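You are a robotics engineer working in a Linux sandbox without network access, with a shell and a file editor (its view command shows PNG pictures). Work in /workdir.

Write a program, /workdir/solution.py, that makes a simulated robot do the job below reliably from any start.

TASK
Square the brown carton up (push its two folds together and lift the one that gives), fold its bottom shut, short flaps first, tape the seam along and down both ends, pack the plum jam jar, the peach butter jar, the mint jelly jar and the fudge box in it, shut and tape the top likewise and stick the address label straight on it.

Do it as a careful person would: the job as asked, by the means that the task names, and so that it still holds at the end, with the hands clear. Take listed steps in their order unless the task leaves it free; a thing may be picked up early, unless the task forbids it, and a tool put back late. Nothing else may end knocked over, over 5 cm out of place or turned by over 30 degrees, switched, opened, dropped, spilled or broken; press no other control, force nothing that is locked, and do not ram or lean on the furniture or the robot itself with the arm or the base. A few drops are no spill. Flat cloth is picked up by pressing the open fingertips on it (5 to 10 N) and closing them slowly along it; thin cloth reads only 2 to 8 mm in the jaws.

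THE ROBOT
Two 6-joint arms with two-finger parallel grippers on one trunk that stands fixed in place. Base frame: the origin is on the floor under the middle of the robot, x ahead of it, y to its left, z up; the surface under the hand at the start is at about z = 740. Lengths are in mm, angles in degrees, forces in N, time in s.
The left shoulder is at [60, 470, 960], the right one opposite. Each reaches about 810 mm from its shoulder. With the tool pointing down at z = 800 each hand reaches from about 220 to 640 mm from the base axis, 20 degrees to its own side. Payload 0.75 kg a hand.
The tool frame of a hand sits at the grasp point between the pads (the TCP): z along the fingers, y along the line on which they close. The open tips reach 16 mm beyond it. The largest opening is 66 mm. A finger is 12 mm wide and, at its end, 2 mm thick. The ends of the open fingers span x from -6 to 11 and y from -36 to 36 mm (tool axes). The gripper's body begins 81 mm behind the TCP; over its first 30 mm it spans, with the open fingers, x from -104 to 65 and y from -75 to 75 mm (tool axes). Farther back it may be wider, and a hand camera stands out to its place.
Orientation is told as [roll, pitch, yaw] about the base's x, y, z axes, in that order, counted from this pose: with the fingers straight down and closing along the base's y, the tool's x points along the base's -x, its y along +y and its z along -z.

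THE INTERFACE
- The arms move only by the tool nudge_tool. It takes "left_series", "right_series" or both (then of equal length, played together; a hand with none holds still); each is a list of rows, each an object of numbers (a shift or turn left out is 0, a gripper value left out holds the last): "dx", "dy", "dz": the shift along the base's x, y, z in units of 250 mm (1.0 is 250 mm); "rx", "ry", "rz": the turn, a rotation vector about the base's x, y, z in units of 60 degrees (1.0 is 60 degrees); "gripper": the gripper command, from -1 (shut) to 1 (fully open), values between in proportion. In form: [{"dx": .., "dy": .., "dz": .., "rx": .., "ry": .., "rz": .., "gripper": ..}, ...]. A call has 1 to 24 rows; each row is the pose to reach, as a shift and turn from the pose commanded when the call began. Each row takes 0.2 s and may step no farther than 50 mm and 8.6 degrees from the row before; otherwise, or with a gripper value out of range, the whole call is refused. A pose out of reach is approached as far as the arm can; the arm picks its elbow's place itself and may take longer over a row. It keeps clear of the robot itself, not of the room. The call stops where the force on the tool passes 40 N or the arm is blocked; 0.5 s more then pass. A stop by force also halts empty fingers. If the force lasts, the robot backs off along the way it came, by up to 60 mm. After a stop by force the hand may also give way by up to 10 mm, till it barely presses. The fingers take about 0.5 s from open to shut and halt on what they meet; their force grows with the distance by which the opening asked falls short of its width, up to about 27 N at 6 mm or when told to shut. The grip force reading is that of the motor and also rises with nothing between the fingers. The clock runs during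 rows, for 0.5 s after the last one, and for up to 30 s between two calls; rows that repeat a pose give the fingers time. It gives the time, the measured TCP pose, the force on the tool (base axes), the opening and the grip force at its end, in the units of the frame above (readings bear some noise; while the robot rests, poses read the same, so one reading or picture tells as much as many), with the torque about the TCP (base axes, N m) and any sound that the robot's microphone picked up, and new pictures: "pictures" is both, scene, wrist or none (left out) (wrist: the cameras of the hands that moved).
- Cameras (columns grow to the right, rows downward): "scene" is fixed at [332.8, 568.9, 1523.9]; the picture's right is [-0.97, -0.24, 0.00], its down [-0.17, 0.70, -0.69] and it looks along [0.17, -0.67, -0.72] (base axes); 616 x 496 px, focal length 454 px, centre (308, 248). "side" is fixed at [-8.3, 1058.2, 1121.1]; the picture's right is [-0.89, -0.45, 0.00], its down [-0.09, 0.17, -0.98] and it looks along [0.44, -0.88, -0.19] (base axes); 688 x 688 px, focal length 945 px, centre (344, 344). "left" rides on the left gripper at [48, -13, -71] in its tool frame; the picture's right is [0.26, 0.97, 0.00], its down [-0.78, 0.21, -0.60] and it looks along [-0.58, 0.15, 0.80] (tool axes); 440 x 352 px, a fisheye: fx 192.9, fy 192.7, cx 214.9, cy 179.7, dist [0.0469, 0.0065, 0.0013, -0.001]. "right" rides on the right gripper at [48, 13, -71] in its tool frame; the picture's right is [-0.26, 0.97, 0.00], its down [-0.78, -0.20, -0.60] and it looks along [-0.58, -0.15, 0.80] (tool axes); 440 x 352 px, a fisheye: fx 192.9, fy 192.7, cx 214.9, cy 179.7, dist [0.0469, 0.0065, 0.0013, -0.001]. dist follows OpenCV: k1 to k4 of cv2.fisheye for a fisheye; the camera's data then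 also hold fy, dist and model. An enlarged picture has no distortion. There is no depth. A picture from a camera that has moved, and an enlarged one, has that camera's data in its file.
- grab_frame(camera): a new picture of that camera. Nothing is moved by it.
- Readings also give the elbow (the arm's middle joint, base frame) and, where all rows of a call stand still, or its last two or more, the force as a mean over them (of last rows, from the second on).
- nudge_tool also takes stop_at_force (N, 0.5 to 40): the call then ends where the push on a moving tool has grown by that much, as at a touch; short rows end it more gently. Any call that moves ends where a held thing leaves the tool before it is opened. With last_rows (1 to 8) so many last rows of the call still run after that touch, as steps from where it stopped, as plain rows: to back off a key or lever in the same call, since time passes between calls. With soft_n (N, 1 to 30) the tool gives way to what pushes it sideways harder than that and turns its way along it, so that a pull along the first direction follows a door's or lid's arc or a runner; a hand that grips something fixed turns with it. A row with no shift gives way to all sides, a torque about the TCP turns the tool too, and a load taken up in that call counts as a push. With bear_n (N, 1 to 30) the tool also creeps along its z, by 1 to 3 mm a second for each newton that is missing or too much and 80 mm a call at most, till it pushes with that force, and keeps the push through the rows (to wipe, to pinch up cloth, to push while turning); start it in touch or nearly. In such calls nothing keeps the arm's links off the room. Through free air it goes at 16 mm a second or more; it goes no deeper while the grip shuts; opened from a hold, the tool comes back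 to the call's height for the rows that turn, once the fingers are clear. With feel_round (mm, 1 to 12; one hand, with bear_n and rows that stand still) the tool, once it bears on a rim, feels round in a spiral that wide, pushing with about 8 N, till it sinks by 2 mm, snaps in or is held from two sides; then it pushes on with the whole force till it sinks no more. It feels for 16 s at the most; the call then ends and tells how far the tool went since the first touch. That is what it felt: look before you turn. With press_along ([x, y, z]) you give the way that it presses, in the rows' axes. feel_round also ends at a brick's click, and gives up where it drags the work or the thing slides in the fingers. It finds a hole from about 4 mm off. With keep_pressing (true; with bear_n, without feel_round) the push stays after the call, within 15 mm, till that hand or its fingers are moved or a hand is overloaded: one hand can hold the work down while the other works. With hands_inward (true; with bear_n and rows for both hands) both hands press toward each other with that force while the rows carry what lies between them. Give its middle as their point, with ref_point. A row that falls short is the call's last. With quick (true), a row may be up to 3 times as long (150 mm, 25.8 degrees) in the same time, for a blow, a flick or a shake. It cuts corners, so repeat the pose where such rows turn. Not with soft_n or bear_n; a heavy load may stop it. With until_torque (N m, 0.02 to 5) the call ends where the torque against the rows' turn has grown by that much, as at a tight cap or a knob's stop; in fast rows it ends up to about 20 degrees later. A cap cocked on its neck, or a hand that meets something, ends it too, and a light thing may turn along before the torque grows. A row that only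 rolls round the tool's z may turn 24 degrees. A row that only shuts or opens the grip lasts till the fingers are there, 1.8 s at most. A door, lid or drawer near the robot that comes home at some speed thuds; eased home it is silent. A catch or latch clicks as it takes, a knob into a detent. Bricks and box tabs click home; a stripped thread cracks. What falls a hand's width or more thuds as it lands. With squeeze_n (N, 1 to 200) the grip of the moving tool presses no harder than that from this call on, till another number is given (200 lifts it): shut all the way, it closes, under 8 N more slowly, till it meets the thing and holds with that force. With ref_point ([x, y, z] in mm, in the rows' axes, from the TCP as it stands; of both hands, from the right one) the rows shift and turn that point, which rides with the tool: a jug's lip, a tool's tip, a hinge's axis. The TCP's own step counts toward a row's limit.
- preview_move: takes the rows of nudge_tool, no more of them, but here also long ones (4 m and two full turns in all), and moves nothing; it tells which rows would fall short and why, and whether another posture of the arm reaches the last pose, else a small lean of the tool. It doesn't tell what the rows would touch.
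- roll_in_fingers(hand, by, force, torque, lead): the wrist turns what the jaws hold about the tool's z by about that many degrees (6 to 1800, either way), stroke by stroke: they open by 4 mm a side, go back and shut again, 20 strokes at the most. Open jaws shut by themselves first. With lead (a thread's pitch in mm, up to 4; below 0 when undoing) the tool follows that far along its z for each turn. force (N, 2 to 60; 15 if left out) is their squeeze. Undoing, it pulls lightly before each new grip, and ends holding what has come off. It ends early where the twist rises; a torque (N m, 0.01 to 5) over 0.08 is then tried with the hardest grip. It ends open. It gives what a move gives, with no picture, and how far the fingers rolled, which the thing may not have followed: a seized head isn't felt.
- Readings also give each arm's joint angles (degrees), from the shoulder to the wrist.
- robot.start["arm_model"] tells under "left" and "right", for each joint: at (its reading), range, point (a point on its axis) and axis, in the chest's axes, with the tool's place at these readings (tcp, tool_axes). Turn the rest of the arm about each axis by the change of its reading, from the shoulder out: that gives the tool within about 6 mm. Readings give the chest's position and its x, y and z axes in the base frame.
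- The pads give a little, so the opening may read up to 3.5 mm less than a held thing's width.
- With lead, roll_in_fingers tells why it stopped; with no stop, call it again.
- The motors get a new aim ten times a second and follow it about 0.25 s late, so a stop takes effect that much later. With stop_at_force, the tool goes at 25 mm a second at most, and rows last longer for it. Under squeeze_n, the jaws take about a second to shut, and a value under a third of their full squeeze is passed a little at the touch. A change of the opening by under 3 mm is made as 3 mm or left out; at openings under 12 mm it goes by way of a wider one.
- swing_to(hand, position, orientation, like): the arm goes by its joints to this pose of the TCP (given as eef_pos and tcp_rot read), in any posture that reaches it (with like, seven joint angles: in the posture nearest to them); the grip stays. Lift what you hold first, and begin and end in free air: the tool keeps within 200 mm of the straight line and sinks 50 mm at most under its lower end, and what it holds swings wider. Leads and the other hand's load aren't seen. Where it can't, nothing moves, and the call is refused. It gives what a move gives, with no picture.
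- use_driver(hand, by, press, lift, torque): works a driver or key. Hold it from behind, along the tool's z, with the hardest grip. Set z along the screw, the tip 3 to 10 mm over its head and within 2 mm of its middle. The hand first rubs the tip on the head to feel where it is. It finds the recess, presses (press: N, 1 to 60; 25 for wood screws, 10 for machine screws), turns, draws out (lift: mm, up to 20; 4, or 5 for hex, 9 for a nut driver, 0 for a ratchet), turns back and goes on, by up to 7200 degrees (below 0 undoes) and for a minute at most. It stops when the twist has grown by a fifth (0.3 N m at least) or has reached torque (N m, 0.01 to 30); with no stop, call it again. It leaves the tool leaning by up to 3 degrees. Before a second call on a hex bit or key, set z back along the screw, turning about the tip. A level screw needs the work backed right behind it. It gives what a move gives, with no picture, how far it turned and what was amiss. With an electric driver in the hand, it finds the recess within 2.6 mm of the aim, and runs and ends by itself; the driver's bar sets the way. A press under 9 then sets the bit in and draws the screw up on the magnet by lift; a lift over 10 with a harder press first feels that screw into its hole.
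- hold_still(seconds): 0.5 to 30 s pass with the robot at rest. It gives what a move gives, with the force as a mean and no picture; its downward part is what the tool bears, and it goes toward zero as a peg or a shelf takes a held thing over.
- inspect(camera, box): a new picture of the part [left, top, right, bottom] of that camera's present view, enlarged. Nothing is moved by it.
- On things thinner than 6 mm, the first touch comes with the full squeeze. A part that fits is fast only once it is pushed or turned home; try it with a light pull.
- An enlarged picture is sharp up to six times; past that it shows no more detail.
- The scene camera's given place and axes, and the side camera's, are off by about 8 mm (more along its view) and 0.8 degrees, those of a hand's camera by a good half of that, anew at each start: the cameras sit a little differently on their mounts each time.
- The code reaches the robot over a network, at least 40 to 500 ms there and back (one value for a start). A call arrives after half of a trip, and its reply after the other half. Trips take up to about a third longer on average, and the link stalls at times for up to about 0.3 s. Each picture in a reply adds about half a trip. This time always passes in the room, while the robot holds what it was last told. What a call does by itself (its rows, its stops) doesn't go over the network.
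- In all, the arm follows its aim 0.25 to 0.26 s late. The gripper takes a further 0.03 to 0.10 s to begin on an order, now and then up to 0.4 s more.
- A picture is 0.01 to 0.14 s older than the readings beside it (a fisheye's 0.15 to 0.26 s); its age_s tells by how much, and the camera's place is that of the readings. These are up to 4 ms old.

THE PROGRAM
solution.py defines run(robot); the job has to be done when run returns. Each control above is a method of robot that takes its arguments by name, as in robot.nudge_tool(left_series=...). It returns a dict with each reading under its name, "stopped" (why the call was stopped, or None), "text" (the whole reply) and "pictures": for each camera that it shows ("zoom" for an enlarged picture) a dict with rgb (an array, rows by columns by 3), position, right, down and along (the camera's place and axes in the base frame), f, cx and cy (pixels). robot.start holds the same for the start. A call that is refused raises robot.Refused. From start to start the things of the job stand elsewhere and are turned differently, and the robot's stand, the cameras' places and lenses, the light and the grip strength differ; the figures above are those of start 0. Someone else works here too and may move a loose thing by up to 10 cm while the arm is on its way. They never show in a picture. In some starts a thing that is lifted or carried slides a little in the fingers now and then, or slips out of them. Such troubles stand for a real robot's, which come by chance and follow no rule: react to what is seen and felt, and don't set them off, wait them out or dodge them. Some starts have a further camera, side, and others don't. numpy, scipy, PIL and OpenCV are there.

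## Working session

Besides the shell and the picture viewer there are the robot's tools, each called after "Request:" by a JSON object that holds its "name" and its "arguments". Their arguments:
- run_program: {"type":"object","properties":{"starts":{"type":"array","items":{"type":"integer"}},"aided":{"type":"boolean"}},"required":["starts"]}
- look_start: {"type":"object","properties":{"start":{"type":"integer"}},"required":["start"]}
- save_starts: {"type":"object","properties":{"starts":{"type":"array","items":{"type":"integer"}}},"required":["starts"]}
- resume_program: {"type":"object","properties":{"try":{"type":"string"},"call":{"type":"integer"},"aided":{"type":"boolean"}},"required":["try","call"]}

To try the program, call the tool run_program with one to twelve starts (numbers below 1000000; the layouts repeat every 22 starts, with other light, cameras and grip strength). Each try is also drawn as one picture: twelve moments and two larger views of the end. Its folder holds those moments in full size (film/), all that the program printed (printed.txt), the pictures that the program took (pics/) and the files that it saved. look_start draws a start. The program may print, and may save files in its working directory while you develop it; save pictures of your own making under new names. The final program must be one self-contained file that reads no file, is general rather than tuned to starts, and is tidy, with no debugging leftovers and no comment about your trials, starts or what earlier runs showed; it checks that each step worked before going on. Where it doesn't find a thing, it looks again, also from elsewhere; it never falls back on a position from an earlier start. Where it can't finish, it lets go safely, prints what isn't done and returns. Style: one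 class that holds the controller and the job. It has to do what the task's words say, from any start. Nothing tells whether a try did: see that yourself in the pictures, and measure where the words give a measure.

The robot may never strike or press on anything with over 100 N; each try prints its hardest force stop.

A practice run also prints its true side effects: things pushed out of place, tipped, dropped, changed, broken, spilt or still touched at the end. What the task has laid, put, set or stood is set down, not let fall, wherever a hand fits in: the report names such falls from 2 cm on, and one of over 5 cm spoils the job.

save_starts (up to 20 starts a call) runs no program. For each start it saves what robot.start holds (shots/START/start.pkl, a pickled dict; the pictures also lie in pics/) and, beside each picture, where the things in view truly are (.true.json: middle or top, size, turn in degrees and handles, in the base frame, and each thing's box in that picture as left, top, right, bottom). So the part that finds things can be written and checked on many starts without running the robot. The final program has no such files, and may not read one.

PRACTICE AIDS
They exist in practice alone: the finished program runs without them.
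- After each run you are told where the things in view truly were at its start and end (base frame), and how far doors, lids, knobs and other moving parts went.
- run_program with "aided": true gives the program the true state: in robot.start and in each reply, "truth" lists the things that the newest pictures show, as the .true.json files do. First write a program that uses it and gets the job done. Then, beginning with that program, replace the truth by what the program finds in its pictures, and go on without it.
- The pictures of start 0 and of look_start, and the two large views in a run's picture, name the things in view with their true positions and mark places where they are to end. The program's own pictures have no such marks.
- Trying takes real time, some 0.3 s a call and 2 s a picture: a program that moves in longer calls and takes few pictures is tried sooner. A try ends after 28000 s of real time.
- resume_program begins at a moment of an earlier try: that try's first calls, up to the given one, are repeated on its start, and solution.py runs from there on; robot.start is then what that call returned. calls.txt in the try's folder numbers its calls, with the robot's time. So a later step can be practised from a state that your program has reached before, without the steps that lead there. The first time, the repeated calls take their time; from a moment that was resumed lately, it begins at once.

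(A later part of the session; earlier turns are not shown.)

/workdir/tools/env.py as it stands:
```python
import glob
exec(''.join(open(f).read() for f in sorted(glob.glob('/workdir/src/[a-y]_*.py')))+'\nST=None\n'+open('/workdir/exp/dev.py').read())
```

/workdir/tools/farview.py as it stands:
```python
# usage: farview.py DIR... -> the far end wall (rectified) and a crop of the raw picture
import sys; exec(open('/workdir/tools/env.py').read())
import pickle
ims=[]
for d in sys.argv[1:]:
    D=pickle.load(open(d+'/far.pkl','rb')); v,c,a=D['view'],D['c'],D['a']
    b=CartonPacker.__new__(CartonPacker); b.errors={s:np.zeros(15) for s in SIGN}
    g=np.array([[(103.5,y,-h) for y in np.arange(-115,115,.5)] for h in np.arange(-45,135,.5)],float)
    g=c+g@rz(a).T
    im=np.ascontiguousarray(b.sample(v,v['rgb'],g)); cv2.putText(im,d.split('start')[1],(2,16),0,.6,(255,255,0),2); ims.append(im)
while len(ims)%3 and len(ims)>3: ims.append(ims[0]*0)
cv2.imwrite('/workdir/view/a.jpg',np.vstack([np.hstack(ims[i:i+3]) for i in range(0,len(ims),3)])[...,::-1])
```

```bash
cd /workdir && python3 tools/timeline.py 131 252 254 255 256 257 259 262 263 | awk '/^2/{print substr($0,1,4); next} {gsub(/ +/," "); printf "%s;", $0} END{print ""}' | sed 's/_left/L/g; s/_right/R/g; s/\. */ /g' | cut -c1-1800; sed -n '/    def square_up(/,/    def stand_up(/p' solution.py
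```

```text
252 
 115L 145 0 i [480 307 923 ] 62; 118L 147 8 i [477 302 838 ] 62; 137L 167 9 i [342 269 912 ] 63; 140L 170 8 i [338 269 836 ] 63; 159L 193 8 S [ 334 182 1009 ] 61; 161R 195 3 S [ 334 -122 1016 ] 60; 183L 221 8 S [ 333 180 1009 ] 61; 185R 223 2 S [ 334 -122 1004 ] 62; 286R 400 2 i [ 398 -248 925 ] 80; 289R 403 6 i [ 399 -248 838 ] 79; 402L 598 7 i [559 401 923 ] 62; 405L 601 4 i [560 408 838 ] 61; 433L 642 5 i [560 469 921 ] 62; 436L 645 3 i [558 473 836 ] 62; 467R 689 4 i [ 659 -218 915 ] 55; 471R 692 1 i [ 666 -216 841 ] 54; 495R 722 3 i [ 557 -386 922 ] 63; 498R 725 1 i [ 560 -390 836 ] 62; 526R 766 4 i [ 420 -450 920 ] 62; 530R 769 7 i [ 423 -452 839 ] 62; 586R 868 0 i [ 399 -247 921 ] 79; 589R 871 5 i [ 401 -243 838 ] 79; 654L 987 3 S [ 335 449 1004 ] 75; 658L 993 7 i [333 531 872 ] 16;253 
254 
 117R 151 1 i [ 605 -118 913 ] 56; 120R 154 0 i [ 606 -114 837 ] 55; 141L 181 1 S [ 342 105 1023 ] 58; 143R 182 6 S [ 348 -193 1007 ] 63; 165L 209 3 S [ 345 102 1013 ] 58; 167R 210 8 S [ 346 -192 1007 ] 64; 180L 229 4 S [ 346 136 1014 ] 58; 182R 230 9 S [ 347 -160 1005 ] 63; 284R 410 4 i [ 458 -390 921 ] 80; 287R 414 0 i [ 458 -392 837 ] 80; 393R 608 4 i [ 585 -553 917 ] 64; 396R 611 3 i [ 591 -555 838 ] 63; 425L 655 5 i [638 183 924 ] 53; 428L 658 4 i [639 187 848 ] 51; 453L 691 2 i [587 459 928 ] 59; 456L 694 1 i [592 466 848 ] 59; 486R 737 6 i [ 695 -454 913 ] 57; 489R 740 5 i [ 701 -453 837 ] 55; 513R 772 7 i [ 585 -552 916 ] 64; 517R 775 6 i [ 588 -554 839 ] 63; 547R 820 2 i [ 522 -551 918 ] 63; 550R 823 5 i [ 524 -554 837 ] 63; 607R 922 6 i [ 456 -392 920 ] 80; 610R 926 1 i [ 456 -382 838 ] 80; 675L 1045 6 S [ 409 348 1004 ] 73; 679L 1052 5 i [401 428 870 ] 17;255 
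 117L 150 0 i [513 320 913 ] 65; 120L 152 9 i [515 319 831 ] 65; 140L 174 7 i [581 324 899 ] 64; 143L 177 7 i [585 323 841 ] 61; 149L 183 8 S [ 582 331 1003 ] 74; 154L 189 4 i [630 347 916 ] 64; 158L 192 3 i [631 347 835 ] 63; 176L 215 4 S [ 348 212 1011 ] 59; 178R 216 9 S [ 342 -89 1009 ] 62; 199L 243 6 S [ 346 210 1011 ] 60; 201R 245 1 S [344 -88 998 ] 64; 221L 275 3 S [ 347 222 1011 ] 60; 223R 276 8 S [344 -76 997 ] 64; 331R 464 6 i [ 399 -246 919 ] 82; 335R 468 2 i [ 398 -246 832 ] 82; 440L 662 0 i [563 463 925 ] 60; 443L 664 9 i [562 469 839 ] 60; 472L 708 0 i [561 532 920 ] 63; 475L 711 0 i [561 536 835 ] 62; 504R 754 2 i [ 613 -350 912 ] 65; 507R 757 1 i [ 616 -346 833 ] 63; 535R 798 1 i [ 544 -374 922 ] 62; 538R 801 5 i [ 544 -371 835 ] 62; 593R 898 0 i [ 399 -244 919 ] 82; 596R 901 5 i [ 395 -241 834 ] 82; 664L 1023 6 S [ 314 433 1004 ] 75; 668L 1030 5 i [305 515 872 ] 15;256 
 118R 166 7 i [ 389 -343 921 ] 77; 121R 170 7 i [ 390 -344 839 ] 77; 132R 185 2 i [ 401 -412 894 ] 77; 136L 192 3 i [599 200 910 ] 65; 140L 195 7 i [603 195 834 ] 63; 145L 202 4 S [599 196 995 ] 71; 151L 208 6 i [616 256 893 ] 65; 154L 212 0 i [620 258 836 ] 63; 173R 240 9 i [ 465 -181 920 ] 61; 177R 244 8 i [ 465 -180 838 ] 61; 197L 274 6 S [ 344 183 1005 ] 62; 199R 276 5 S [ 346 -117 1006 ] 61; 220L 308 5 S [ 343 184 1005 ] 63; 222R 310 4 S [ 345 -117 1006 ] 61; 234L 330 6 S [ 345 110 1000 ] 63; 236R 332 5 S [ 345 -192 1009 ] 60; 248L 352 5 S [ 346 109 1000 ] 63; 250R 354 4 S [ 346 -193 1009 ] 60; 263L 374 8 S [ 345 122 1001 ] 63; 265R 376 6 S [ 345 -181 1008 ] 60; 365R 571 2 i [ 390 -399 924 ] 77; 368R 575 3 i [ 390 -400 838 ] 77; 476L 788 9 i [549 392 917 ] 64; 479L 792 2 i [551 394 832 ] 63; 508L 840 0 i [540 285 916 ] 64; 511L 843 5 i [542 288 833 ] 63; 540R 890 8 i [ 614 -410 918 ]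 62; 543R 894 2 i [ 617 -410 838 ] 61; 570R 938 5 i [ 583 -541 919 ] 62; 573R 942 4 i [ 582 -546 840 ] 61; 629R 1048 7 i [ 390 -399 924 ] 77; 632R 1052 7 i [ 384 -398 838 ] 77; 696L 1179 3 S [315 276 999 ] 78; 700L 1187 7 i [293 299 876 ] 14;257 
 117L 159 6 i [520 245 916 ] 64; 120L 162 8 i [524 242 835 ] 63; 138R 184 5 i [ 620 -226 914 ] 65; 141R 188 3 i [ 626 -222 837 ] 63; 161L 216 1 S [ 341 102 1001 ] 63; 163R 217 8 S [ 341 -202 1005 ] 63; 183L 244 6 S [ 342 101 1001 ] 63; 186R 246 3 S [ 339 -203 1006 ] 64; 288R 431 6 i [ 400 -443 921 ] 80; 291R 435 5 i [ 401 -445 838 ] 80; 405L 648 8 i [530 275 923 ] 62; 408L 652 3 i [530 274 838 ] 61; 437R 699 1 i [ 601 -112 912 ] 57; 440R 702 3 i [ 604 -108 839 ] 55; 464R 735 0 i [ 526 -291 919 ] 63; 467R 738 2 i [ 532 -290 840 ] 61; 496R 782 3 i [ 325 -594 924 ] 63; 499R 785 6 i [ 322 -593 837 ] 62; 529R 832 3 i [ 571 -556 916 ] 65; 532R 836 1 i [ 575 -556 837 ] 63; 589R 938 0 i [ 399 -444 921 ] 80; 592R 941 8 i [ 404 -437 838 ] 80; 660L 1071 7 S [ 289 274 1001 ] 77; 664L 1079 7 i [262 307 870 ] 15;258 
259 
 113L 133 8 i [454 151 919 ] 62; 116L 136 2 i [455 146 838 ] 61; 137L 159 6 S [ 321 93 1001 ] 62; 139R 160 8 S [ 318 -211 1014 ] 62; 159L 185 7 S [ 317 92 1001 ] 62; 162R 186 9 S [ 316 -210 1008 ] 63; 182L 215 2 S [ 343 129 1002 ] 62; 184R 216 4 S [ 342 -174 1005 ] 63; 212L 250 7 S [ 344 130 1002 ] 62; 214R 251 9 S [ 342 -173 1005 ] 63; 234L 274 9 S [ 343 114 1001 ] 62; 237R 276 1 S [ 341 -188 1006 ] 63; 334R 439 5 i [ 404 -393 923 ] 80; 337R 443 0 i [ 400 -394 835 ] 80; 441L 623 5 i [585 376 917 ] 63; 444L 625 9 i [590 376 838 ] 61; 471L 664 6 i [576 329 915 ] 64; 474L 667 1 i [579 328 834 ] 63; 503R 706 5 i [ 602 -221 914 ] 64; 506R 709 0 i [ 607 -219 838 ] 62; 537R 748 6 i [ 667 -430 912 ] 65; 540R 751 6 i [ 669 -430 833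 ] 64; 593R 840 0 i [ 402 -393 923 ] 80; 596R 843 2 i [ 395 -388 838 ] 80; 662L 954 6 S [360 314 999 ] 77; 666L 961 1 i [337 363 869 ] 16;260 
261 
262 
 120R 183 2 i [ 409 -290 923 ] 80; 123R 187 7 i [ 415 -289 840 ] 79; 135R 204 4 i [ 422 -360 899 ] 80; 140L 212 2 i [546 174 918 ] 66; 143L 216 1 i [547 171 839 ] 65; 162L 247 8 S [ 345 134 1014 ] 60; 165R 250 2 S [ 345 -167 1008 ] 63; 186L 283 2 S [ 343 132 1014 ] 60; 188R 285 5 S [ 345 -167 1008 ] 63; 201L 307 2 S [ 297 114 1014 ] 60; 203R 309 5 S [ 299 -185 1011 ] 63; 305R 516 9 i [ 411 -347 925 ] 80; 308R 521 4 i [ 411 -344 839 ] 80; 418L 750 7 i [564 442 931 ] 60; 421L 754 7 i [565 456 847 ] 60; 450L 806 0 i [584 332 929 ] 59; 453L 810 1 i [592 339 848 ] 59; 484R 863 2 i [ 618 -123 915 ] 49; 487R 867 0 i [ 621 -125 840 ] 47; 511R 905 8 i [ 569 -475 922 ] 64; 514R 909 8 i [ 575 -472 838 ] 63; 542R 960 0 i [ 491 -484 922 ] 62; 545R 964 4 i [ 496 -487 841 ] 62; 600R 1077 1 i [ 410 -344 925 ] 80; 603R 1081 7 i [ 408 -338 839 ] 80; 670L 1220 0 S [ 374 312 1006 ] 75; 674L 1228 5 i [362 374 876 ] 15;263 
 118L 167 8 i [575 325 917 ] 63; 121L 171 3 i [578 323 838 ] 62; 140L 195 7 S [ 328 195 1006 ] 62; 142R 197 6 S [ 326 -111 1020 ] 60; 165L 229 6 S [ 326 194 1005 ] 62; 167R 231 5 S [ 327 -109 1010 ] 61; 180L 252 1 S [ 342 216 1006 ] 62; 182R 254 0 S [ 342 -87 1008 ] 61; 201L 281 2 S [ 342 221 1006 ] 62; 203R 283 1 S [ 342 -82 1007 ] 62; 224L 312 9 S [ 342 213 1006 ] 62; 226R 314 8 S [ 342 -90 1008 ] 61; 328R 514 5 i [ 398 -242 931 ] 74; 331R 518 6 i [ 402 -246 843 ] 74; 448L 746 7 i [583 86 915 ] 56; 451L 750 1 i [587 86 836 ] 54; 456L 756 8 S [585 91 991 ] 59; 461L 763 3 i [591 152 893 ] 65; 464L 766 8 i [595 152 841 ] 62; 494L 814 4 i [554 405 921 ] 63; 497L 817 9 i [558 409 836 ] 62; 528R 868 1 i [ 467 -385 922 ] 66; 531R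 871 6 i [ 465 -387 839 ] 65; 562R 920 6 i [ 650 -240 921 ] 70; 565R 924 5 i [ 653 -242 843 ] 73; 575R 941 6 i [ 634 -250 897 ] 65; 578R 945 6 i [ 639 -250 844 ] 62; 633R 1049 2 i [ 399 -244 929 ] 74; 636R 1053 3 i [ 414 -243 844 ] 74; 703L 1184 1 S [ 316 438 1002 ] 76; 707L 1191 5 i [299 500 873 ] 14;
    def square_up(self):
        """Opens the flat carton into a tube that stays square."""
        self.find_carton('tube')
        if self.skew < 28:
            return True
        if self.skew < 78:
            self.take_folds(90 - self.skew)
            self.bend_over(90 - self.skew)
        else:
            self.line_up_flat()
            if self.break_flat():
                self.bend_over(30)
        return False

    def stand_up(self):
```

Request:
{"name": "resume_program", "arguments": {"try": "131_start252", "call": 630, "aided": true}}

```text
start 252: the program ran to its end; ended at 1050 s after 8 calls; force stops 0; side effects: none; picture: runs/136_start252/film.png
truly, at the start (base frame, mm): brown carton middle [425.0, 117.0, 742.0], turned -95.0 degrees; plum jam jar middle [531.0, 321.0, 773.0], turned 68.0 degrees; brown carton inside top [383.0, 120.0, 816.0], turned -95.0 degrees; peach butter jar middle [379.0, 308.0, 773.0], turned -78.0 degrees; mint jelly jar middle [706.0, -194.0, 773.0], turned -50.0 degrees; fudge box middle [404.0, -459.0, 760.0], turned 36.0 degrees; address label middle [384.0, 447.0, 815.0], turned -103.0 degrees; brown carton right bottom flap middle [330.0, -48.0, 744.0], turned to -0.0 degrees (shut 90.0, open 0.0); brown carton back bottom flap middle [329.0, -21.0, 751.0], turned to 0.0 degrees (shut 90.0, open 0.0); brown carton right wall middle [411.0, -55.0, 744.0], turned to 2.0 degrees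 (shut 90.0, open 0.0); brown carton back wall middle [414.0, -28.0, 751.0], turned to 178.0 degrees (shut 90.0, open 0.0); red tape gun middle [439.0, -213.0, 769.0], turned 6.0 degrees; brown carton right top flap middle [492.0, -62.0, 744.0], turned to -0.0 degrees (shut 90.0, open 0.0); brown carton back top flap middle [498.0, -35.0, 751.0], turned to 0.0 degrees (shut 90.0, open 0.0); label feeder middle [409.0, 441.0, 777.0], turned -103.0 degrees; brown carton front bottom flap middle [341.0, 124.0, 742.0], turned to 0.0 degrees (shut 90.0, open 0.0)
truly, at the end (base frame, mm): brown carton middle [380.0, -70.0, 790.0], turned 155.0 degrees; plum jam jar middle [341.0, -13.0, 780.0], turned -61.0 degrees; brown carton inside top [411.0, -3.0, 748.0], turned 155.0 degrees; peach butter jar middle [455.0, -66.0, 780.0], turned 166.0 degrees; mint jelly jar middle [373.0, 57.0, 780.0], turned 46.0 degrees; address label middle [423.0, 23.0, 840.0], turned -116.0 degrees; brown carton left top flap middle [470.0, -31.0, 834.0], turned to 89.8 degrees (shut 90.0, open 0.0); red tape gun middle [440.0, -208.0, 769.0], turned 5.0 degrees; brown carton left wall middle [503.0, -46.0, 790.0], turned to 89.8 degrees (shut 90.0, open 0.0); brown carton front top flap middle [395.0, -37.0, 838.0], turned to 90.2 degrees (shut 90.0, open 0.0); brown carton back top flap middle [427.0, 31.0, 838.0], turned to 89.6 degrees (shut 90.0, open 0.0); brown carton left bottom flap middle [470.0, -31.0, 745.0], turned to 89.7 degrees (shut 90.0, open 0.0); brown carton right top flap middle [352.0, 25.0, 834.0], turned to 89.8 degrees (shut 90.0, open 0.0); brown carton front bottom flap middle [395.0, -37.0, 742.0], turned to 90.0 degrees (shut 90.0, open 0.0); brown carton back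 wall middle [442.0, 64.0, 790.0], turned to 90.2 degrees (shut 90.0, open 0.0); brown carton right wall middle [319.0, 40.0, 790.0], turned to 89.8 degrees (shut 90.0, open 0.0)
truly, parts that move: brown carton right bottom flap turns from 90 (shut) to 0 (open) degrees: -0 at the start, -0.8 to 171.9 on the way, 89.7 at the end; brown carton back bottom flap turns from 90 (shut) to 0 (open) degrees: 0 at the start, -0.2 to 90.5 on the way, 90 at the end; brown carton right wall turns from 90 (shut) to 0 (open) degrees: 2 at the start, 2 to 135 on the way, 89.8 at the end; brown carton back wall turns from 90 (shut) to 0 (open) degrees: 178 at the start, 45 to 178 on the way, 90.2 at the end; brown carton right top flap turns from 90 (shut) to 0 (open) degrees: -0 at the start, -0 to 100.6 on the way, 89.8 at the end; brown carton back top flap turns from 90 (shut) to 0 (open) degrees: 0 at the start, -0.3 to 90.6 on the way, 89.6 at the end; brown carton front bottom flap turns from 90 (shut) to 0 (open) degrees: 0 at the start, 0 to 91.2 on the way, 90 at the end; brown carton left bottom flap turns from 90 (shut) to 0 (open) degrees: 0 at the start, -0.3 to 167.9 on the way, 89.7 at the end
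carton [411.  -2. 840.] -25
['brown carton', 'plum jam jar', 'brown carton inside', 'peach butter jar', 'mint jelly jar', 'fudge box', 'address label', 'brown carton right top flap', 'brown carton front top flap', 'brown carton back top flap', 'brown carton right wall', 'brown carton left top flap', 'brown carton back wall', 'red tape gun', 'brown carton right bottom flap', 'brown carton left wall', 'brown carton front bottom flap', 'brown carton left bottom flap']
```

Request:
{"name": "resume_program", "arguments": {"try": "131_start253", "call": 579, "aided": true}}

```text
start 253: the program ran to its end; ended at 957 s after 8 calls; force stops 0; side effects: none; picture: runs/137_start253/film.png
truly, at the start (base frame, mm): brown carton middle [384.0, 72.0, 742.0], turned -79.0 degrees; plum jam jar middle [597.0, 365.0, 773.0], turned -34.0 degrees; brown carton inside top [343.0, 65.0, 816.0], turned -79.0 degrees; peach butter jar middle [431.0, 476.0, 773.0], turned -103.0 degrees; mint jelly jar middle [459.0, -510.0, 773.0], turned 74.0 degrees; fudge box middle [681.0, -314.0, 760.0], turned 71.0 degrees; address label middle [359.0, 278.0, 815.0], turned -85.0 degrees; brown carton back bottom flap middle [327.0, -86.0, 751.0], turned to 0.0 degrees (shut 90.0, open 0.0); brown carton right bottom flap middle [336.0, -112.0, 744.0], turned to -0.0 degrees (shut 90.0, open 0.0); brown carton back wall middle [411.0, -70.0, 751.0], turned to 178.0 degrees (shut 90.0, open 0.0); label feeder middle [385.0, 280.0, 777.0], turned -85.0 degrees; brown carton back top flap middle [494.0, -54.0, 751.0], turned to 0.0 degrees (shut 90.0, open 0.0); brown carton front bottom flap middle [301.0, 57.0, 742.0], turned to 0.0 degrees (shut 90.0, open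 0.0); brown carton right top flap middle [496.0, -82.0, 744.0], turned to -0.0 degrees (shut 90.0, open 0.0); brown carton left bottom flap middle [299.0, 85.0, 748.0], turned to 0.0 degrees (shut 90.0, open 0.0); brown carton left wall middle [379.0, 100.0, 748.0], turned to 2.0 degrees (shut 90.0, open 0.0)
truly, at the end (base frame, mm): brown carton middle [374.0, -68.0, 790.0], turned 155.0 degrees; plum jam jar middle [337.0, -13.0, 780.0], turned -163.0 degrees; brown carton inside top [405.0, 0.0, 748.0], turned 155.0 degrees; peach butter jar middle [445.0, -59.0, 780.0], turned 126.0 degrees; mint jelly jar middle [364.0, 63.0, 780.0], turned -118.0 degrees; fudge box middle [422.0, 22.0, 765.0], turned 66.0 degrees; address label middle [416.0, 25.0, 840.0], turned -115.0 degrees; brown carton left top flap middle [463.0, -27.0, 834.0], turned to 89.8 degrees (shut 90.0, open 0.0); brown carton left wall middle [497.0, -42.0, 790.0], turned to 88.8 degrees (shut 90.0, open 0.0); brown carton front top flap middle [390.0, -34.0, 838.0], turned to 90.1 degrees (shut 90.0, open 0.0); red tape gun middle [445.0, -314.0, 769.0], turned 7.0 degrees; brown carton back top flap middle [418.0, 35.0, 838.0], turned to 90.0 degrees (shut 90.0, open 0.0); brown carton left bottom flap middle [463.0, -27.0, 745.0], turned to 89.7 degrees (shut 90.0, open 0.0); brown carton right top flap middle [345.0, 28.0, 834.0], turned to 89.8 degrees (shut 90.0, open 0.0); brown carton back wall middle [434.0, 68.0, 790.0], turned to 91.2 degrees (shut 90.0, open 0.0); brown carton right wall middle [312.0, 43.0, 790.0], turned to 88.8 degrees (shut 90.0, open 0.0)
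truly, parts that move: brown carton back bottom flap turns from 90 (shut) to 0 (open) degrees: 0 at the start, -0.6 to 90.7 on the way, 90 at the end; brown carton right bottom flap turns from 90 (shut) to 0 (open) degrees: -0 at the start, -1.8 to 172 on the way, 89.7 at the end; brown carton back wall turns from 90 (shut) to 0 (open) degrees: 178 at the start, 45 to 178 on the way, 91.2 at the end; brown carton back top flap turns from 90 (shut) to 0 (open) degrees: 0 at the start, -2.4 to 90.5 on the way, 90 at the end; brown carton front bottom flap turns from 90 (shut) to 0 (open) degrees: 0 at the start, 0 to 91 on the way, 90 at the end; brown carton right top flap turns from 90 (shut) to 0 (open) degrees: -0 at the start, -0 to 94.1 on the way, 89.8 at the end; brown carton left bottom flap turns from 90 (shut) to 0 (open) degrees: 0 at the start, 0 to 164.4 on the way, 89.7 at the end; brown carton left wall turns from 90 (shut) to 0 (open) degrees: 2 at the start, 2 to 135 on the way, 88.8 at the end
carton [405.  -0. 840.] -25
['brown carton', 'plum jam jar', 'brown carton inside', 'peach butter jar', 'mint jelly jar', 'fudge box', 'address label', 'brown carton right top flap', 'brown carton front top flap', 'brown carton back top flap', 'brown carton right wall', 'brown carton left top flap', 'brown carton back wall', 'label feeder', 'brown carton right bottom flap', 'brown carton left wall', 'brown carton front bottom flap', 'brown carton back bottom flap', 'red tape gun', 'brown carton left bottom flap']
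```

Request:
{"name": "resume_program", "arguments": {"try": "131_start254", "call": 651, "aided": true}}

```text
start 254: the program ran to its end; ended at 1111 s after 8 calls; force stops 0; side effects: none; picture: runs/138_start254/film.png
truly, at the start (base frame, mm): brown carton middle [443.0, 7.0, 742.0], turned -71.0 degrees; plum jam jar middle [650.0, -94.0, 773.0], turned -150.0 degrees; brown carton inside top [404.0, -7.0, 816.0], turned -71.0 degrees; peach butter jar middle [694.0, 172.0, 773.0], turned -123.0 degrees; mint jelly jar middle [748.0, -460.0, 773.0], turned -147.0 degrees; fudge box middle [527.0, -538.0, 760.0], turned -96.0 degrees; address label middle [458.0, 337.0, 815.0], turned -96.0 degrees; brown carton left bottom flap middle [358.0, 6.0, 748.0], turned to 0.0 degrees (shut 90.0, open 0.0); brown carton left wall middle [434.0, 33.0, 748.0], turned to 2.0 degrees (shut 90.0, open 0.0); brown carton front bottom flap middle [363.0, -21.0, 742.0], turned to 0.0 degrees (shut 90.0, open 0.0); brown carton left top flap middle [511.0, 60.0, 748.0], turned to 0.0 degrees (shut 90.0, open 0.0); brown carton back bottom flap middle [412.0, -158.0, 751.0], turned to 0.0 degrees (shut 90.0, open 0.0); brown carton front top flap middle [524.0, 36.0, 742.0], turned to 0.0 degrees (shut 90.0, open 0.0); label feeder middle [484.0, 335.0, 777.0], turned -96.0 degrees; brown carton back wall middle [492.0, -129.0, 751.0], turned to 178.0 degrees (shut 90.0, open 0.0); red tape gun middle [489.0, -363.0, 769.0], turned 6.0 degrees
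truly, at the end (base frame, mm): brown carton middle [388.0, -80.0, 790.0], turned 155.0 degrees; plum jam jar middle [374.0, 53.0, 780.0], turned -45.0 degrees; brown carton inside top [420.0, -13.0, 748.0], turned 155.0 degrees; peach butter jar middle [348.0, -24.0, 780.0], turned 93.0 degrees; mint jelly jar middle [499.0, -6.0, 780.0], turned -92.0 degrees; fudge box middle [429.0, 8.0, 763.0], turned -115.0 degrees; address label middle [430.0, 10.0, 840.0], turned -116.0 degrees; brown carton left top flap middle [477.0, -41.0, 834.0], turned to 89.8 degrees (shut 90.0, open 0.0); brown carton left wall middle [511.0, -56.0, 790.0], turned to 88.6 degrees (shut 90.0, open 0.0); brown carton front top flap middle [404.0, -47.0, 838.0], turned to 90.1 degrees (shut 90.0, open 0.0); red tape gun middle [492.0, -358.0, 769.0], turned 3.0 degrees; brown carton back top flap middle [433.0, 22.0, 838.0], turned to 90.0 degrees (shut 90.0, open 0.0); brown carton left bottom flap middle [477.0, -41.0, 745.0], turned to 89.7 degrees (shut 90.0, open 0.0); brown carton right top flap middle [360.0, 16.0, 834.0], turned to 89.8 degrees (shut 90.0, open 0.0); brown carton front bottom flap middle [404.0, -47.0, 742.0], turned to 90.0 degrees (shut 90.0, open 0.0); brown carton back wall middle [449.0, 56.0, 790.0], turned to 91.4 degrees (shut 90.0, open 0.0)
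truly, parts that move: brown carton left bottom flap turns from 90 (shut) to 0 (open) degrees: 0 at the start, 0 to 161 on the way, 89.7 at the end; brown carton left wall turns from 90 (shut) to 0 (open) degrees: 2 at the start, 2 to 135 on the way, 88.6 at the end; brown carton front bottom flap turns from 90 (shut) to 0 (open) degrees: 0 at the start, 0 to 90.9 on the way, 90 at the end; brown carton left top flap turns from 90 (shut) to 0 (open) degrees: 0 at the start, 0 to 93 on the way, 89.8 at the end; brown carton back bottom flap turns from 90 (shut) to 0 (open) degrees: 0 at the start, 0 to 90.5 on the way, 90 at the end; brown carton front top flap turns from 90 (shut) to 0 (open) degrees: 0 at the start, -1.3 to 90.4 on the way, 90.1 at the end; brown carton back wall turns from 90 (shut) to 0 (open) degrees: 178 at the start, 45 to 178 on the way, 91.4 at the end; brown carton back top flap turns from 90 (shut) to 0 (open) degrees: 0 at the start, -1.5 to 90.5 on the way, 90 at the end
carton [419. -12. 840.] -25
['brown carton', 'plum jam jar', 'brown carton inside', 'peach butter jar', 'mint jelly jar', 'fudge box', 'address label', 'brown carton right top flap', 'brown carton front top flap', 'brown carton back top flap', 'brown carton right wall', 'brown carton left top flap', 'brown carton back wall', 'brown carton left wall', 'brown carton front bottom flap', 'brown carton back bottom flap', 'red tape gun', 'brown carton left bottom flap']
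```

Request:
{"name": "resume_program", "arguments": {"try": "131_start255", "call": 640, "aided": true}}

```text
start 255: the program ran to its end; ended at 1089 s after 8 calls; force stops 0; side effects: none; picture: runs/139_start255/film.png
truly, at the start (base frame, mm): brown carton middle [501.0, 161.0, 742.0], turned -92.0 degrees; plum jam jar middle [507.0, 366.0, 773.0], turned -42.0 degrees; brown carton inside top [459.0, 162.0, 816.0], turned -92.0 degrees; peach butter jar middle [634.0, 317.0, 773.0], turned -69.0 degrees; mint jelly jar middle [664.0, -345.0, 773.0], turned -157.0 degrees; fudge box middle [563.0, -383.0, 760.0], turned 175.0 degrees; address label middle [365.0, 430.0, 815.0], turned -90.0 degrees; brown carton left bottom flap middle [421.0, 191.0, 748.0], turned to 0.0 degrees (shut 90.0, open 0.0); brown carton front bottom flap middle [416.0, 163.0, 742.0], turned to 0.0 degrees (shut 90.0, open 0.0); brown carton back bottom flap middle [412.0, 19.0, 751.0], turned to 0.0 degrees (shut 90.0, open 0.0); brown carton left wall middle [502.0, 188.0, 748.0], turned to 2.0 degrees (shut 90.0, open 0.0); label feeder middle [391.0, 430.0, 777.0], turned -90.0 degrees; red tape gun middle [439.0, -213.0, 769.0], turned 6.0 degrees; brown carton back wall middle [497.0, 16.0, 751.0], turned to 178.0 degrees (shut 90.0, open 0.0); brown carton left top flap middle [583.0, 186.0, 748.0], turned to 0.0 degrees (shut 90.0, open 0.0); brown carton front top flap middle [586.0, 158.0, 742.0], turned to 0.0 degrees (shut 90.0, open 0.0)
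truly, at the end (base frame, mm): brown carton middle [381.0, -77.0, 790.0], turned 155.0 degrees; plum jam jar middle [346.0, -19.0, 780.0], turned 175.0 degrees; brown carton inside top [412.0, -9.0, 748.0], turned 155.0 degrees; peach butter jar middle [448.0, -71.0, 780.0], turned -164.0 degrees; mint jelly jar middle [373.0, 52.0, 780.0], turned -60.0 degrees; fudge box middle [425.0, 10.0, 763.0], turned -115.0 degrees; address label middle [423.0, 15.0, 840.0], turned -115.0 degrees; brown carton left top flap middle [471.0, -37.0, 834.0], turned to 89.8 degrees (shut 90.0, open 0.0); red tape gun middle [436.0, -208.0, 769.0], turned 6.0 degrees; brown carton left wall middle [504.0, -53.0, 790.0], turned to 89.8 degrees (shut 90.0, open 0.0); brown carton front top flap middle [396.0, -43.0, 838.0], turned to 90.1 degrees (shut 90.0, open 0.0); brown carton back top flap middle [428.0, 25.0, 838.0], turned to 90.1 degrees (shut 90.0, open 0.0); brown carton right top flap middle [354.0, 19.0, 834.0], turned to 89.8 degrees (shut 90.0, open 0.0); brown carton left bottom flap middle [471.0, -37.0, 745.0], turned to 89.7 degrees (shut 90.0, open 0.0); brown carton front bottom flap middle [396.0, -43.0, 742.0], turned to 90.0 degrees (shut 90.0, open 0.0); brown carton right wall middle [320.0, 34.0, 790.0], turned to 89.8 degrees (shut 90.0, open 0.0)
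truly, parts that move: brown carton left bottom flap turns from 90 (shut) to 0 (open) degrees: 0 at the start, 0 to 166.7 on the way, 89.7 at the end; brown carton front bottom flap turns from 90 (shut) to 0 (open) degrees: 0 at the start, 0 to 91.4 on the way, 90 at the end; brown carton back bottom flap turns from 90 (shut) to 0 (open) degrees: 0 at the start, 0 to 90.9 on the way, 90 at the end; brown carton left wall turns from 90 (shut) to 0 (open) degrees: 2 at the start, 2 to 135 on the way, 89.8 at the end; brown carton back wall turns from 90 (shut) to 0 (open) degrees: 178 at the start, 45 to 178 on the way, 90.2 at the end; brown carton left top flap turns from 90 (shut) to 0 (open) degrees: 0 at the start, 0 to 95.3 on the way, 89.8 at the end; brown carton front top flap turns from 90 (shut) to 0 (open) degrees: 0 at the start, -0.9 to 90.3 on the way, 90.1 at the end; brown carton back top flap turns from 90 (shut) to 0 (open) degrees: 0 at the start, -2.1 to 90.6 on the way, 90.1 at the end
carton [412.  -9. 840.] -25
['brown carton', 'plum jam jar', 'brown carton inside', 'peach butter jar', 'mint jelly jar', 'fudge box', 'address label', 'brown carton right top flap', 'brown carton front top flap', 'brown carton back top flap', 'brown carton right wall', 'brown carton left top flap', 'brown carton back wall', 'red tape gun', 'brown carton left wall', 'brown carton front bottom flap', 'brown carton left bottom flap']
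```

Request:
{"name": "resume_program", "arguments": {"try": "131_start257", "call": 636, "aided": true}}

```text
start 257: the program ran to its end; ended at 1141 s after 8 calls; force stops 0; side effects: none; picture: runs/140_start257/film.png
truly, at the start (base frame, mm): brown carton middle [475.0, -2.0, 742.0], turned -109.0 degrees; plum jam jar middle [561.0, 210.0, 773.0], turned 69.0 degrees; brown carton inside top [435.0, 12.0, 816.0], turned -109.0 degrees; peach butter jar middle [651.0, -87.0, 773.0], turned -65.0 degrees; mint jelly jar middle [329.0, -549.0, 773.0], turned -86.0 degrees; fudge box middle [643.0, -213.0, 760.0], turned 41.0 degrees; address label middle [326.0, 241.0, 815.0], turned -86.0 degrees; label feeder middle [352.0, 243.0, 777.0], turned -86.0 degrees; brown carton left bottom flap middle [407.0, 50.0, 748.0], turned to 0.0 degrees (shut 90.0, open 0.0); brown carton back bottom flap middle [348.0, -112.0, 751.0], turned to 0.0 degrees (shut 90.0, open 0.0); brown carton front bottom flap middle [394.0, 25.0, 742.0], turned to 0.0 degrees (shut 90.0, open 0.0); brown carton right bottom flap middle [343.0, -139.0, 744.0], turned to -0.0 degrees (shut 90.0, open 0.0); brown carton back wall middle [429.0, -139.0, 751.0], turned to 178.0 degrees (shut 90.0, open 0.0); brown carton left wall middle [484.0, 25.0, 748.0], turned to 2.0 degrees (shut 90.0, open 0.0); brown carton back top flap middle [510.0, -166.0, 751.0], turned to 0.0 degrees (shut 90.0, open 0.0); brown carton left top flap middle [561.0, -1.0, 748.0], turned to 0.0 degrees (shut 90.0, open 0.0)
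truly, at the end (base frame, mm): brown carton middle [374.0, -93.0, 790.0], turned 158.0 degrees; plum jam jar middle [330.0, -39.0, 780.0], turned -85.0 degrees; peach butter jar middle [355.0, 37.0, 780.0], turned 17.0 degrees; mint jelly jar middle [482.0, -15.0, 780.0], turned -150.0 degrees; fudge box middle [410.0, -3.0, 763.0], turned 67.0 degrees; address label middle [413.0, 2.0, 840.0], turned -112.0 degrees; brown carton left top flap middle [461.0, -49.0, 834.0], turned to 89.8 degrees (shut 90.0, open 0.0); brown carton left wall middle [496.0, -62.0, 790.0], turned to 89.3 degrees (shut 90.0, open 0.0); brown carton front top flap middle [388.0, -59.0, 838.0], turned to 90.1 degrees (shut 90.0, open 0.0); brown carton back top flap middle [415.0, 11.0, 838.0], turned to 89.6 degrees (shut 90.0, open 0.0); brown carton left bottom flap middle [461.0, -49.0, 745.0], turned to 89.7 degrees (shut 90.0, open 0.0); brown carton right top flap middle [341.0, 1.0, 834.0], turned to 89.8 degrees (shut 90.0, open 0.0); red tape gun middle [441.0, -407.0, 769.0], turned 5.0 degrees; brown carton front bottom flap middle [388.0, -59.0, 742.0], turned to 90.0 degrees (shut 90.0, open 0.0); brown carton back wall middle [428.0, 45.0, 790.0], turned to 90.7 degrees (shut 90.0, open 0.0); brown carton right wall middle [307.0, 14.0, 790.0], turned to 89.3 degrees (shut 90.0, open 0.0)
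truly, parts that move: brown carton left bottom flap turns from 90 (shut) to 0 (open) degrees: 0 at the start, -0.3 to 162.3 on the way, 89.7 at the end; brown carton back bottom flap turns from 90 (shut) to 0 (open) degrees: 0 at the start, -0.2 to 90.5 on the way, 90 at the end; brown carton front bottom flap turns from 90 (shut) to 0 (open) degrees: 0 at the start, 0 to 90.8 on the way, 90 at the end; brown carton right bottom flap turns from 90 (shut) to 0 (open) degrees: -0 at the start, -0.5 to 156.2 on the way, 89.7 at the end; brown carton back wall turns from 90 (shut) to 0 (open) degrees: 178 at the start, 45 to 178 on the way, 90.7 at the end; brown carton left wall turns from 90 (shut) to 0 (open) degrees: 2 at the start, 2 to 135 on the way, 89.3 at the end; brown carton back top flap turns from 90 (shut) to 0 (open) degrees: 0 at the start, -0.8 to 90.5 on the way, 89.6 at the end; brown carton left top flap turns from 90 (shut) to 0 (open) degrees: 0 at the start, 0 to 93.1 on the way, 89.8 at the end
carton [402. -24. 840.] -22
['brown carton', 'plum jam jar', 'brown carton inside', 'peach butter jar', 'mint jelly jar', 'fudge box', 'address label', 'brown carton right top flap', 'brown carton front top flap', 'brown carton back top flap', 'brown carton left top flap', 'brown carton right wall', 'brown carton back wall', 'label feeder', 'brown carton right bottom flap', 'brown carton left wall', 'brown carton front bottom flap', 'brown carton left bottom flap', 'red tape gun']
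```

Request:
{"name": "resume_program", "arguments": {"try": "131_start258", "call": 604, "aided": true}}

```text
start 258: the program ran to its end; ended at 1101 s after 8 calls; force stops 0; side effects: none; picture: runs/141_start258/film.png
truly, at the start (base frame, mm): brown carton middle [395.0, 25.0, 742.0], turned -91.0 degrees; plum jam jar middle [688.0, 231.0, 773.0], turned -163.0 degrees; brown carton inside top [353.0, 26.0, 816.0], turned -91.0 degrees; peach butter jar middle [439.0, 236.0, 773.0], turned -159.0 degrees; mint jelly jar middle [648.0, -356.0, 773.0], turned 7.0 degrees; fudge box middle [615.0, -144.0, 760.0], turned -161.0 degrees; address label middle [492.0, 388.0, 815.0], turned -77.0 degrees; brown carton back bottom flap middle [307.0, -118.0, 751.0], turned to 0.0 degrees (shut 90.0, open 0.0); brown carton back wall middle [392.0, -120.0, 751.0], turned to 178.0 degrees (shut 90.0, open 0.0); brown carton front bottom flap middle [310.0, 27.0, 742.0], turned to 0.0 degrees (shut 90.0, open 0.0); brown carton left bottom flap middle [314.0, 54.0, 748.0], turned to 0.0 degrees (shut 90.0, open 0.0); brown carton left wall middle [395.0, 53.0, 748.0], turned to 2.0 degrees (shut 90.0, open 0.0); brown carton back top flap middle [477.0, -121.0, 751.0], turned to 0.0 degrees (shut 90.0, open 0.0); brown carton front top flap middle [480.0, 24.0, 742.0], turned to 0.0 degrees (shut 90.0, open 0.0); brown carton left top flap middle [476.0, 51.0, 748.0], turned to 0.0 degrees (shut 90.0, open 0.0); red tape gun middle [439.0, -313.0, 769.0], turned 6.0 degrees
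truly, at the end (base frame, mm): brown carton middle [383.0, -72.0, 790.0], turned 155.0 degrees; plum jam jar middle [345.0, -14.0, 780.0], turned 52.0 degrees; brown carton inside top [413.0, -4.0, 748.0], turned 155.0 degrees; peach butter jar middle [453.0, -63.0, 780.0], turned 131.0 degrees; mint jelly jar middle [370.0, 60.0, 780.0], turned 26.0 degrees; fudge box middle [426.0, 15.0, 763.0], turned -114.0 degrees; address label middle [424.0, 22.0, 840.0], turned -115.0 degrees; brown carton left top flap middle [471.0, -31.0, 834.0], turned to 89.8 degrees (shut 90.0, open 0.0); brown carton left wall middle [505.0, -45.0, 790.0], turned to 88.7 degrees (shut 90.0, open 0.0); brown carton front top flap middle [398.0, -38.0, 838.0], turned to 90.1 degrees (shut 90.0, open 0.0); red tape gun middle [441.0, -306.0, 769.0], turned 6.0 degrees; brown carton back top flap middle [426.0, 31.0, 838.0], turned to 89.9 degrees (shut 90.0, open 0.0); brown carton left bottom flap middle [471.0, -31.0, 745.0], turned to 89.7 degrees (shut 90.0, open 0.0); brown carton right top flap middle [353.0, 24.0, 834.0], turned to 89.8 degrees (shut 90.0, open 0.0); brown carton front bottom flap middle [398.0, -38.0, 742.0], turned to 90.0 degrees (shut 90.0, open 0.0); brown carton back wall middle [441.0, 65.0, 790.0], turned to 91.3 degrees (shut 90.0, open 0.0)
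truly, parts that move: brown carton back bottom flap turns from 90 (shut) to 0 (open) degrees: 0 at the start, -0.1 to 90.6 on the way, 90 at the end; brown carton back wall turns from 90 (shut) to 0 (open) degrees: 178 at the start, 45 to 178 on the way, 91.3 at the end; brown carton front bottom flap turns from 90 (shut) to 0 (open) degrees: 0 at the start, 0 to 91 on the way, 90 at the end; brown carton left bottom flap turns from 90 (shut) to 0 (open) degrees: 0 at the start, -0.9 to 161.7 on the way, 89.7 at the end; brown carton left wall turns from 90 (shut) to 0 (open) degrees: 2 at the start, 2 to 135 on the way, 88.7 at the end; brown carton back top flap turns from 90 (shut) to 0 (open) degrees: 0 at the start, -1.9 to 90.5 on the way, 89.9 at the end; brown carton front top flap turns from 90 (shut) to 0 (open) degrees: 0 at the start, -1 to 90.4 on the way, 90.1 at the end; brown carton left top flap turns from 90 (shut) to 0 (open) degrees: 0 at the start, 0 to 96 on the way, 89.8 at the end
carton [414.  -4. 840.] -25
['brown carton', 'plum jam jar', 'brown carton inside', 'peach butter jar', 'mint jelly jar', 'fudge box', 'address label', 'brown carton right top flap', 'brown carton front top flap', 'brown carton back top flap', 'brown carton right wall', 'brown carton left top flap', 'brown carton back wall', 'brown carton left wall', 'brown carton front bottom flap', 'brown carton back bottom flap', 'red tape gun', 'brown carton left bottom flap']
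```

Request:
{"name": "resume_program", "arguments": {"try": "131_start259", "call": 643, "aided": true}}

```text
start 259: the program ran to its end; ended at 1015 s after 8 calls; force stops 0; side effects: none; picture: runs/142_start259/film.png
truly, at the start (base frame, mm): brown carton middle [416.0, -11.0, 742.0], turned -99.0 degrees; plum jam jar middle [640.0, 378.0, 773.0], turned 106.0 degrees; brown carton inside top [374.0, -4.0, 816.0], turned -99.0 degrees; peach butter jar middle [503.0, 162.0, 773.0], turned 83.0 degrees; mint jelly jar middle [651.0, -199.0, 773.0], turned 123.0 degrees; fudge box middle [685.0, -422.0, 760.0], turned 43.0 degrees; address label middle [403.0, 290.0, 815.0], turned -95.0 degrees; label feeder middle [429.0, 288.0, 777.0], turned -95.0 degrees; brown carton left bottom flap middle [340.0, 29.0, 748.0], turned to 0.0 degrees (shut 90.0, open 0.0); brown carton left wall middle [420.0, 16.0, 748.0], turned to 2.0 degrees (shut 90.0, open 0.0); brown carton front bottom flap middle [332.0, 3.0, 742.0], turned to 0.0 degrees (shut 90.0, open 0.0); brown carton left top flap middle [500.0, 3.0, 748.0], turned to 0.0 degrees (shut 90.0, open 0.0); brown carton front top flap middle [499.0, -25.0, 742.0], turned to 0.0 degrees (shut 90.0, open 0.0); red tape gun middle [439.0, -363.0, 769.0], turned 6.0 degrees
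truly, at the end (base frame, mm): brown carton middle [379.0, -76.0, 790.0], turned 155.0 degrees; plum jam jar middle [346.0, -18.0, 780.0], turned -54.0 degrees; brown carton inside top [411.0, -9.0, 748.0], turned 155.0 degrees; peach butter jar middle [448.0, -68.0, 780.0], turned 155.0 degrees; mint jelly jar middle [372.0, 53.0, 780.0], turned -157.0 degrees; fudge box middle [422.0, 11.0, 763.0], turned 65.0 degrees; address label middle [421.0, 20.0, 840.0], turned -115.0 degrees; brown carton left top flap middle [468.0, -36.0, 834.0], turned to 89.8 degrees (shut 90.0, open 0.0); brown carton left wall middle [502.0, -52.0, 790.0], turned to 88.5 degrees (shut 90.0, open 0.0); brown carton front top flap middle [395.0, -42.0, 838.0], turned to 90.2 degrees (shut 90.0, open 0.0); brown carton back top flap middle [424.0, 27.0, 838.0], turned to 89.7 degrees (shut 90.0, open 0.0); red tape gun middle [442.0, -359.0, 769.0], turned 6.0 degrees; brown carton left bottom flap middle [468.0, -36.0, 745.0], turned to 89.7 degrees (shut 90.0, open 0.0); brown carton right top flap middle [351.0, 21.0, 834.0], turned to 89.8 degrees (shut 90.0, open 0.0); brown carton front bottom flap middle [395.0, -42.0, 742.0], turned to 90.0 degrees (shut 90.0, open 0.0); brown carton right wall middle [318.0, 36.0, 790.0], turned to 88.5 degrees (shut 90.0, open 0.0)
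truly, parts that move: brown carton left bottom flap turns from 90 (shut) to 0 (open) degrees: 0 at the start, -0.8 to 167.6 on the way, 89.7 at the end; brown carton left wall turns from 90 (shut) to 0 (open) degrees: 2 at the start, 2 to 135 on the way, 88.5 at the end; brown carton front bottom flap turns from 90 (shut) to 0 (open) degrees: 0 at the start, 0 to 91.1 on the way, 90 at the end; brown carton left top flap turns from 90 (shut) to 0 (open) degrees: 0 at the start, 0 to 94.1 on the way, 89.8 at the end; brown carton front top flap turns from 90 (shut) to 0 (open) degrees: 0 at the start, -0.4 to 90.4 on the way, 90.2 at the end; brown carton right top flap turns from 90 (shut) to 0 (open) degrees: -0 at the start, -0 to 93.6 on the way, 89.8 at the end; brown carton right wall turns from 90 (shut) to 0 (open) degrees: 2 at the start, 2 to 135 on the way, 88.5 at the end; brown carton back top flap turns from 90 (shut) to 0 (open) degrees: 0 at the start, -1.2 to 90.5 on the way, 89.7 at the end
carton [410.  -8. 840.] -25
['brown carton', 'plum jam jar', 'brown carton inside', 'peach butter jar', 'mint jelly jar', 'fudge box', 'address label', 'brown carton right top flap', 'brown carton front top flap', 'brown carton back top flap', 'brown carton right wall', 'brown carton left top flap', 'brown carton back wall', 'label feeder', 'brown carton left wall', 'brown carton front bottom flap', 'red tape gun', 'brown carton left bottom flap']
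```

Request:
{"name": "resume_program", "arguments": {"try": "131_start261", "call": 611, "aided": true}}

```text
start 261: the program ran to its end; ended at 962 s after 8 calls; force stops 0; side effects: none; picture: runs/143_start261/film.png
truly, at the start (base frame, mm): brown carton middle [401.0, 107.0, 742.0], turned -75.0 degrees; plum jam jar middle [608.0, 142.0, 773.0], turned 15.0 degrees; brown carton inside top [361.0, 96.0, 816.0], turned -75.0 degrees; peach butter jar middle [497.0, 286.0, 773.0], turned -42.0 degrees; mint jelly jar middle [686.0, -239.0, 773.0], turned 56.0 degrees; fudge box middle [423.0, -390.0, 760.0], turned 13.0 degrees; address label middle [453.0, 482.0, 815.0], turned -127.0 degrees; brown carton back bottom flap middle [357.0, -55.0, 751.0], turned to 0.0 degrees (shut 90.0, open 0.0); brown carton back wall middle [439.0, -33.0, 751.0], turned to 178.0 degrees (shut 90.0, open 0.0); brown carton front bottom flap middle [319.0, 85.0, 742.0], turned to 0.0 degrees (shut 90.0, open 0.0); red tape gun middle [439.0, -213.0, 769.0], turned 6.0 degrees; brown carton left bottom flap middle [316.0, 113.0, 748.0], turned to 0.0 degrees (shut 90.0, open 0.0); brown carton back top flap middle [521.0, -11.0, 751.0], turned to 0.0 degrees (shut 90.0, open 0.0); brown carton left wall middle [394.0, 134.0, 748.0], turned to 2.0 degrees (shut 90.0, open 0.0); brown carton left top flap middle [473.0, 155.0, 748.0], turned to 0.0 degrees (shut 90.0, open 0.0); brown carton front top flap middle [484.0, 129.0, 742.0], turned to 0.0 degrees (shut 90.0, open 0.0)
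truly, at the end (base frame, mm): brown carton middle [381.0, -73.0, 790.0], turned 156.0 degrees; plum jam jar middle [345.0, -18.0, 780.0], turned -118.0 degrees; brown carton inside top [412.0, -5.0, 748.0], turned 156.0 degrees; peach butter jar middle [452.0, -64.0, 780.0], turned -127.0 degrees; mint jelly jar middle [367.0, 58.0, 780.0], turned 151.0 degrees; fudge box middle [424.0, 15.0, 763.0], turned -114.0 degrees; address label middle [422.0, 19.0, 840.0], turned -114.0 degrees; brown carton left top flap middle [469.0, -32.0, 834.0], turned to 90.0 degrees (shut 90.0, open 0.0); red tape gun middle [438.0, -210.0, 769.0], turned 10.0 degrees; brown carton left wall middle [503.0, -46.0, 790.0], turned to 88.9 degrees (shut 90.0, open 0.0); brown carton front top flap middle [396.0, -39.0, 838.0], turned to 90.2 degrees (shut 90.0, open 0.0); brown carton back top flap middle [425.0, 30.0, 838.0], turned to 90.3 degrees (shut 90.0, open 0.0); brown carton left bottom flap middle [469.0, -32.0, 745.0], turned to 89.7 degrees (shut 90.0, open 0.0); brown carton right top flap middle [351.0, 23.0, 834.0], turned to 90.0 degrees (shut 90.0, open 0.0); brown carton back wall middle [440.0, 64.0, 790.0], turned to 91.1 degrees (shut 90.0, open 0.0); brown carton back bottom flap middle [425.0, 30.0, 742.0], turned to 90.0 degrees (shut 90.0, open 0.0)
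truly, parts that move: brown carton back bottom flap turns from 90 (shut) to 0 (open) degrees: 0 at the start, 0 to 90.7 on the way, 90 at the end; brown carton back wall turns from 90 (shut) to 0 (open) degrees: 178 at the start, 45 to 178 on the way, 91.1 at the end; brown carton front bottom flap turns from 90 (shut) to 0 (open) degrees: 0 at the start, 0 to 91 on the way, 90 at the end; brown carton left bottom flap turns from 90 (shut) to 0 (open) degrees: 0 at the start, -0.1 to 169.3 on the way, 89.7 at the end; brown carton back top flap turns from 90 (shut) to 0 (open) degrees: 0 at the start, -1.6 to 90.6 on the way, 90.3 at the end; brown carton left wall turns from 90 (shut) to 0 (open) degrees: 2 at the start, 2 to 135 on the way, 88.9 at the end; brown carton left top flap turns from 90 (shut) to 0 (open) degrees: 0 at the start, 0 to 94.9 on the way, 90 at the end; brown carton front top flap turns from 90 (shut) to 0 (open) degrees: 0 at the start, -0.6 to 90.3 on the way, 90.2 at the end
carton [411.  -5. 840.] -24
['brown carton', 'plum jam jar', 'brown carton inside', 'peach butter jar', 'mint jelly jar', 'fudge box', 'address label', 'brown carton front top flap', 'brown carton right top flap', 'brown carton back top flap', 'brown carton left top flap', 'brown carton right wall', 'brown carton back wall', 'red tape gun', 'brown carton left wall', 'brown carton front bottom flap', 'brown carton back bottom flap', 'brown carton left bottom flap']
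```

```bash
cd /workdir && cp old/final_run131.py solution.py && cmp solution.py runs/131_start252/solution.py && echo "final restored, same as in run 131" && tail -4 solution.py && ls -d runs/13[2-9]_* runs/14*_* && python3 tools/farview.py runs/136_start252 runs/137_start253 runs/138_start254 runs/139_start255 runs/140_start257 runs/141_start258 runs/142_start259 runs/143_start261
```

```text
final restored, same as in run 131


def run(robot):
    CartonPacker(robot).do_job()
runs/132_start260
runs/133_start262
runs/134_start263
runs/135_start256
runs/136_start252
runs/137_start253
runs/138_start254
runs/139_start255
runs/140_start257
runs/141_start258
runs/142_start259
runs/143_start261
```

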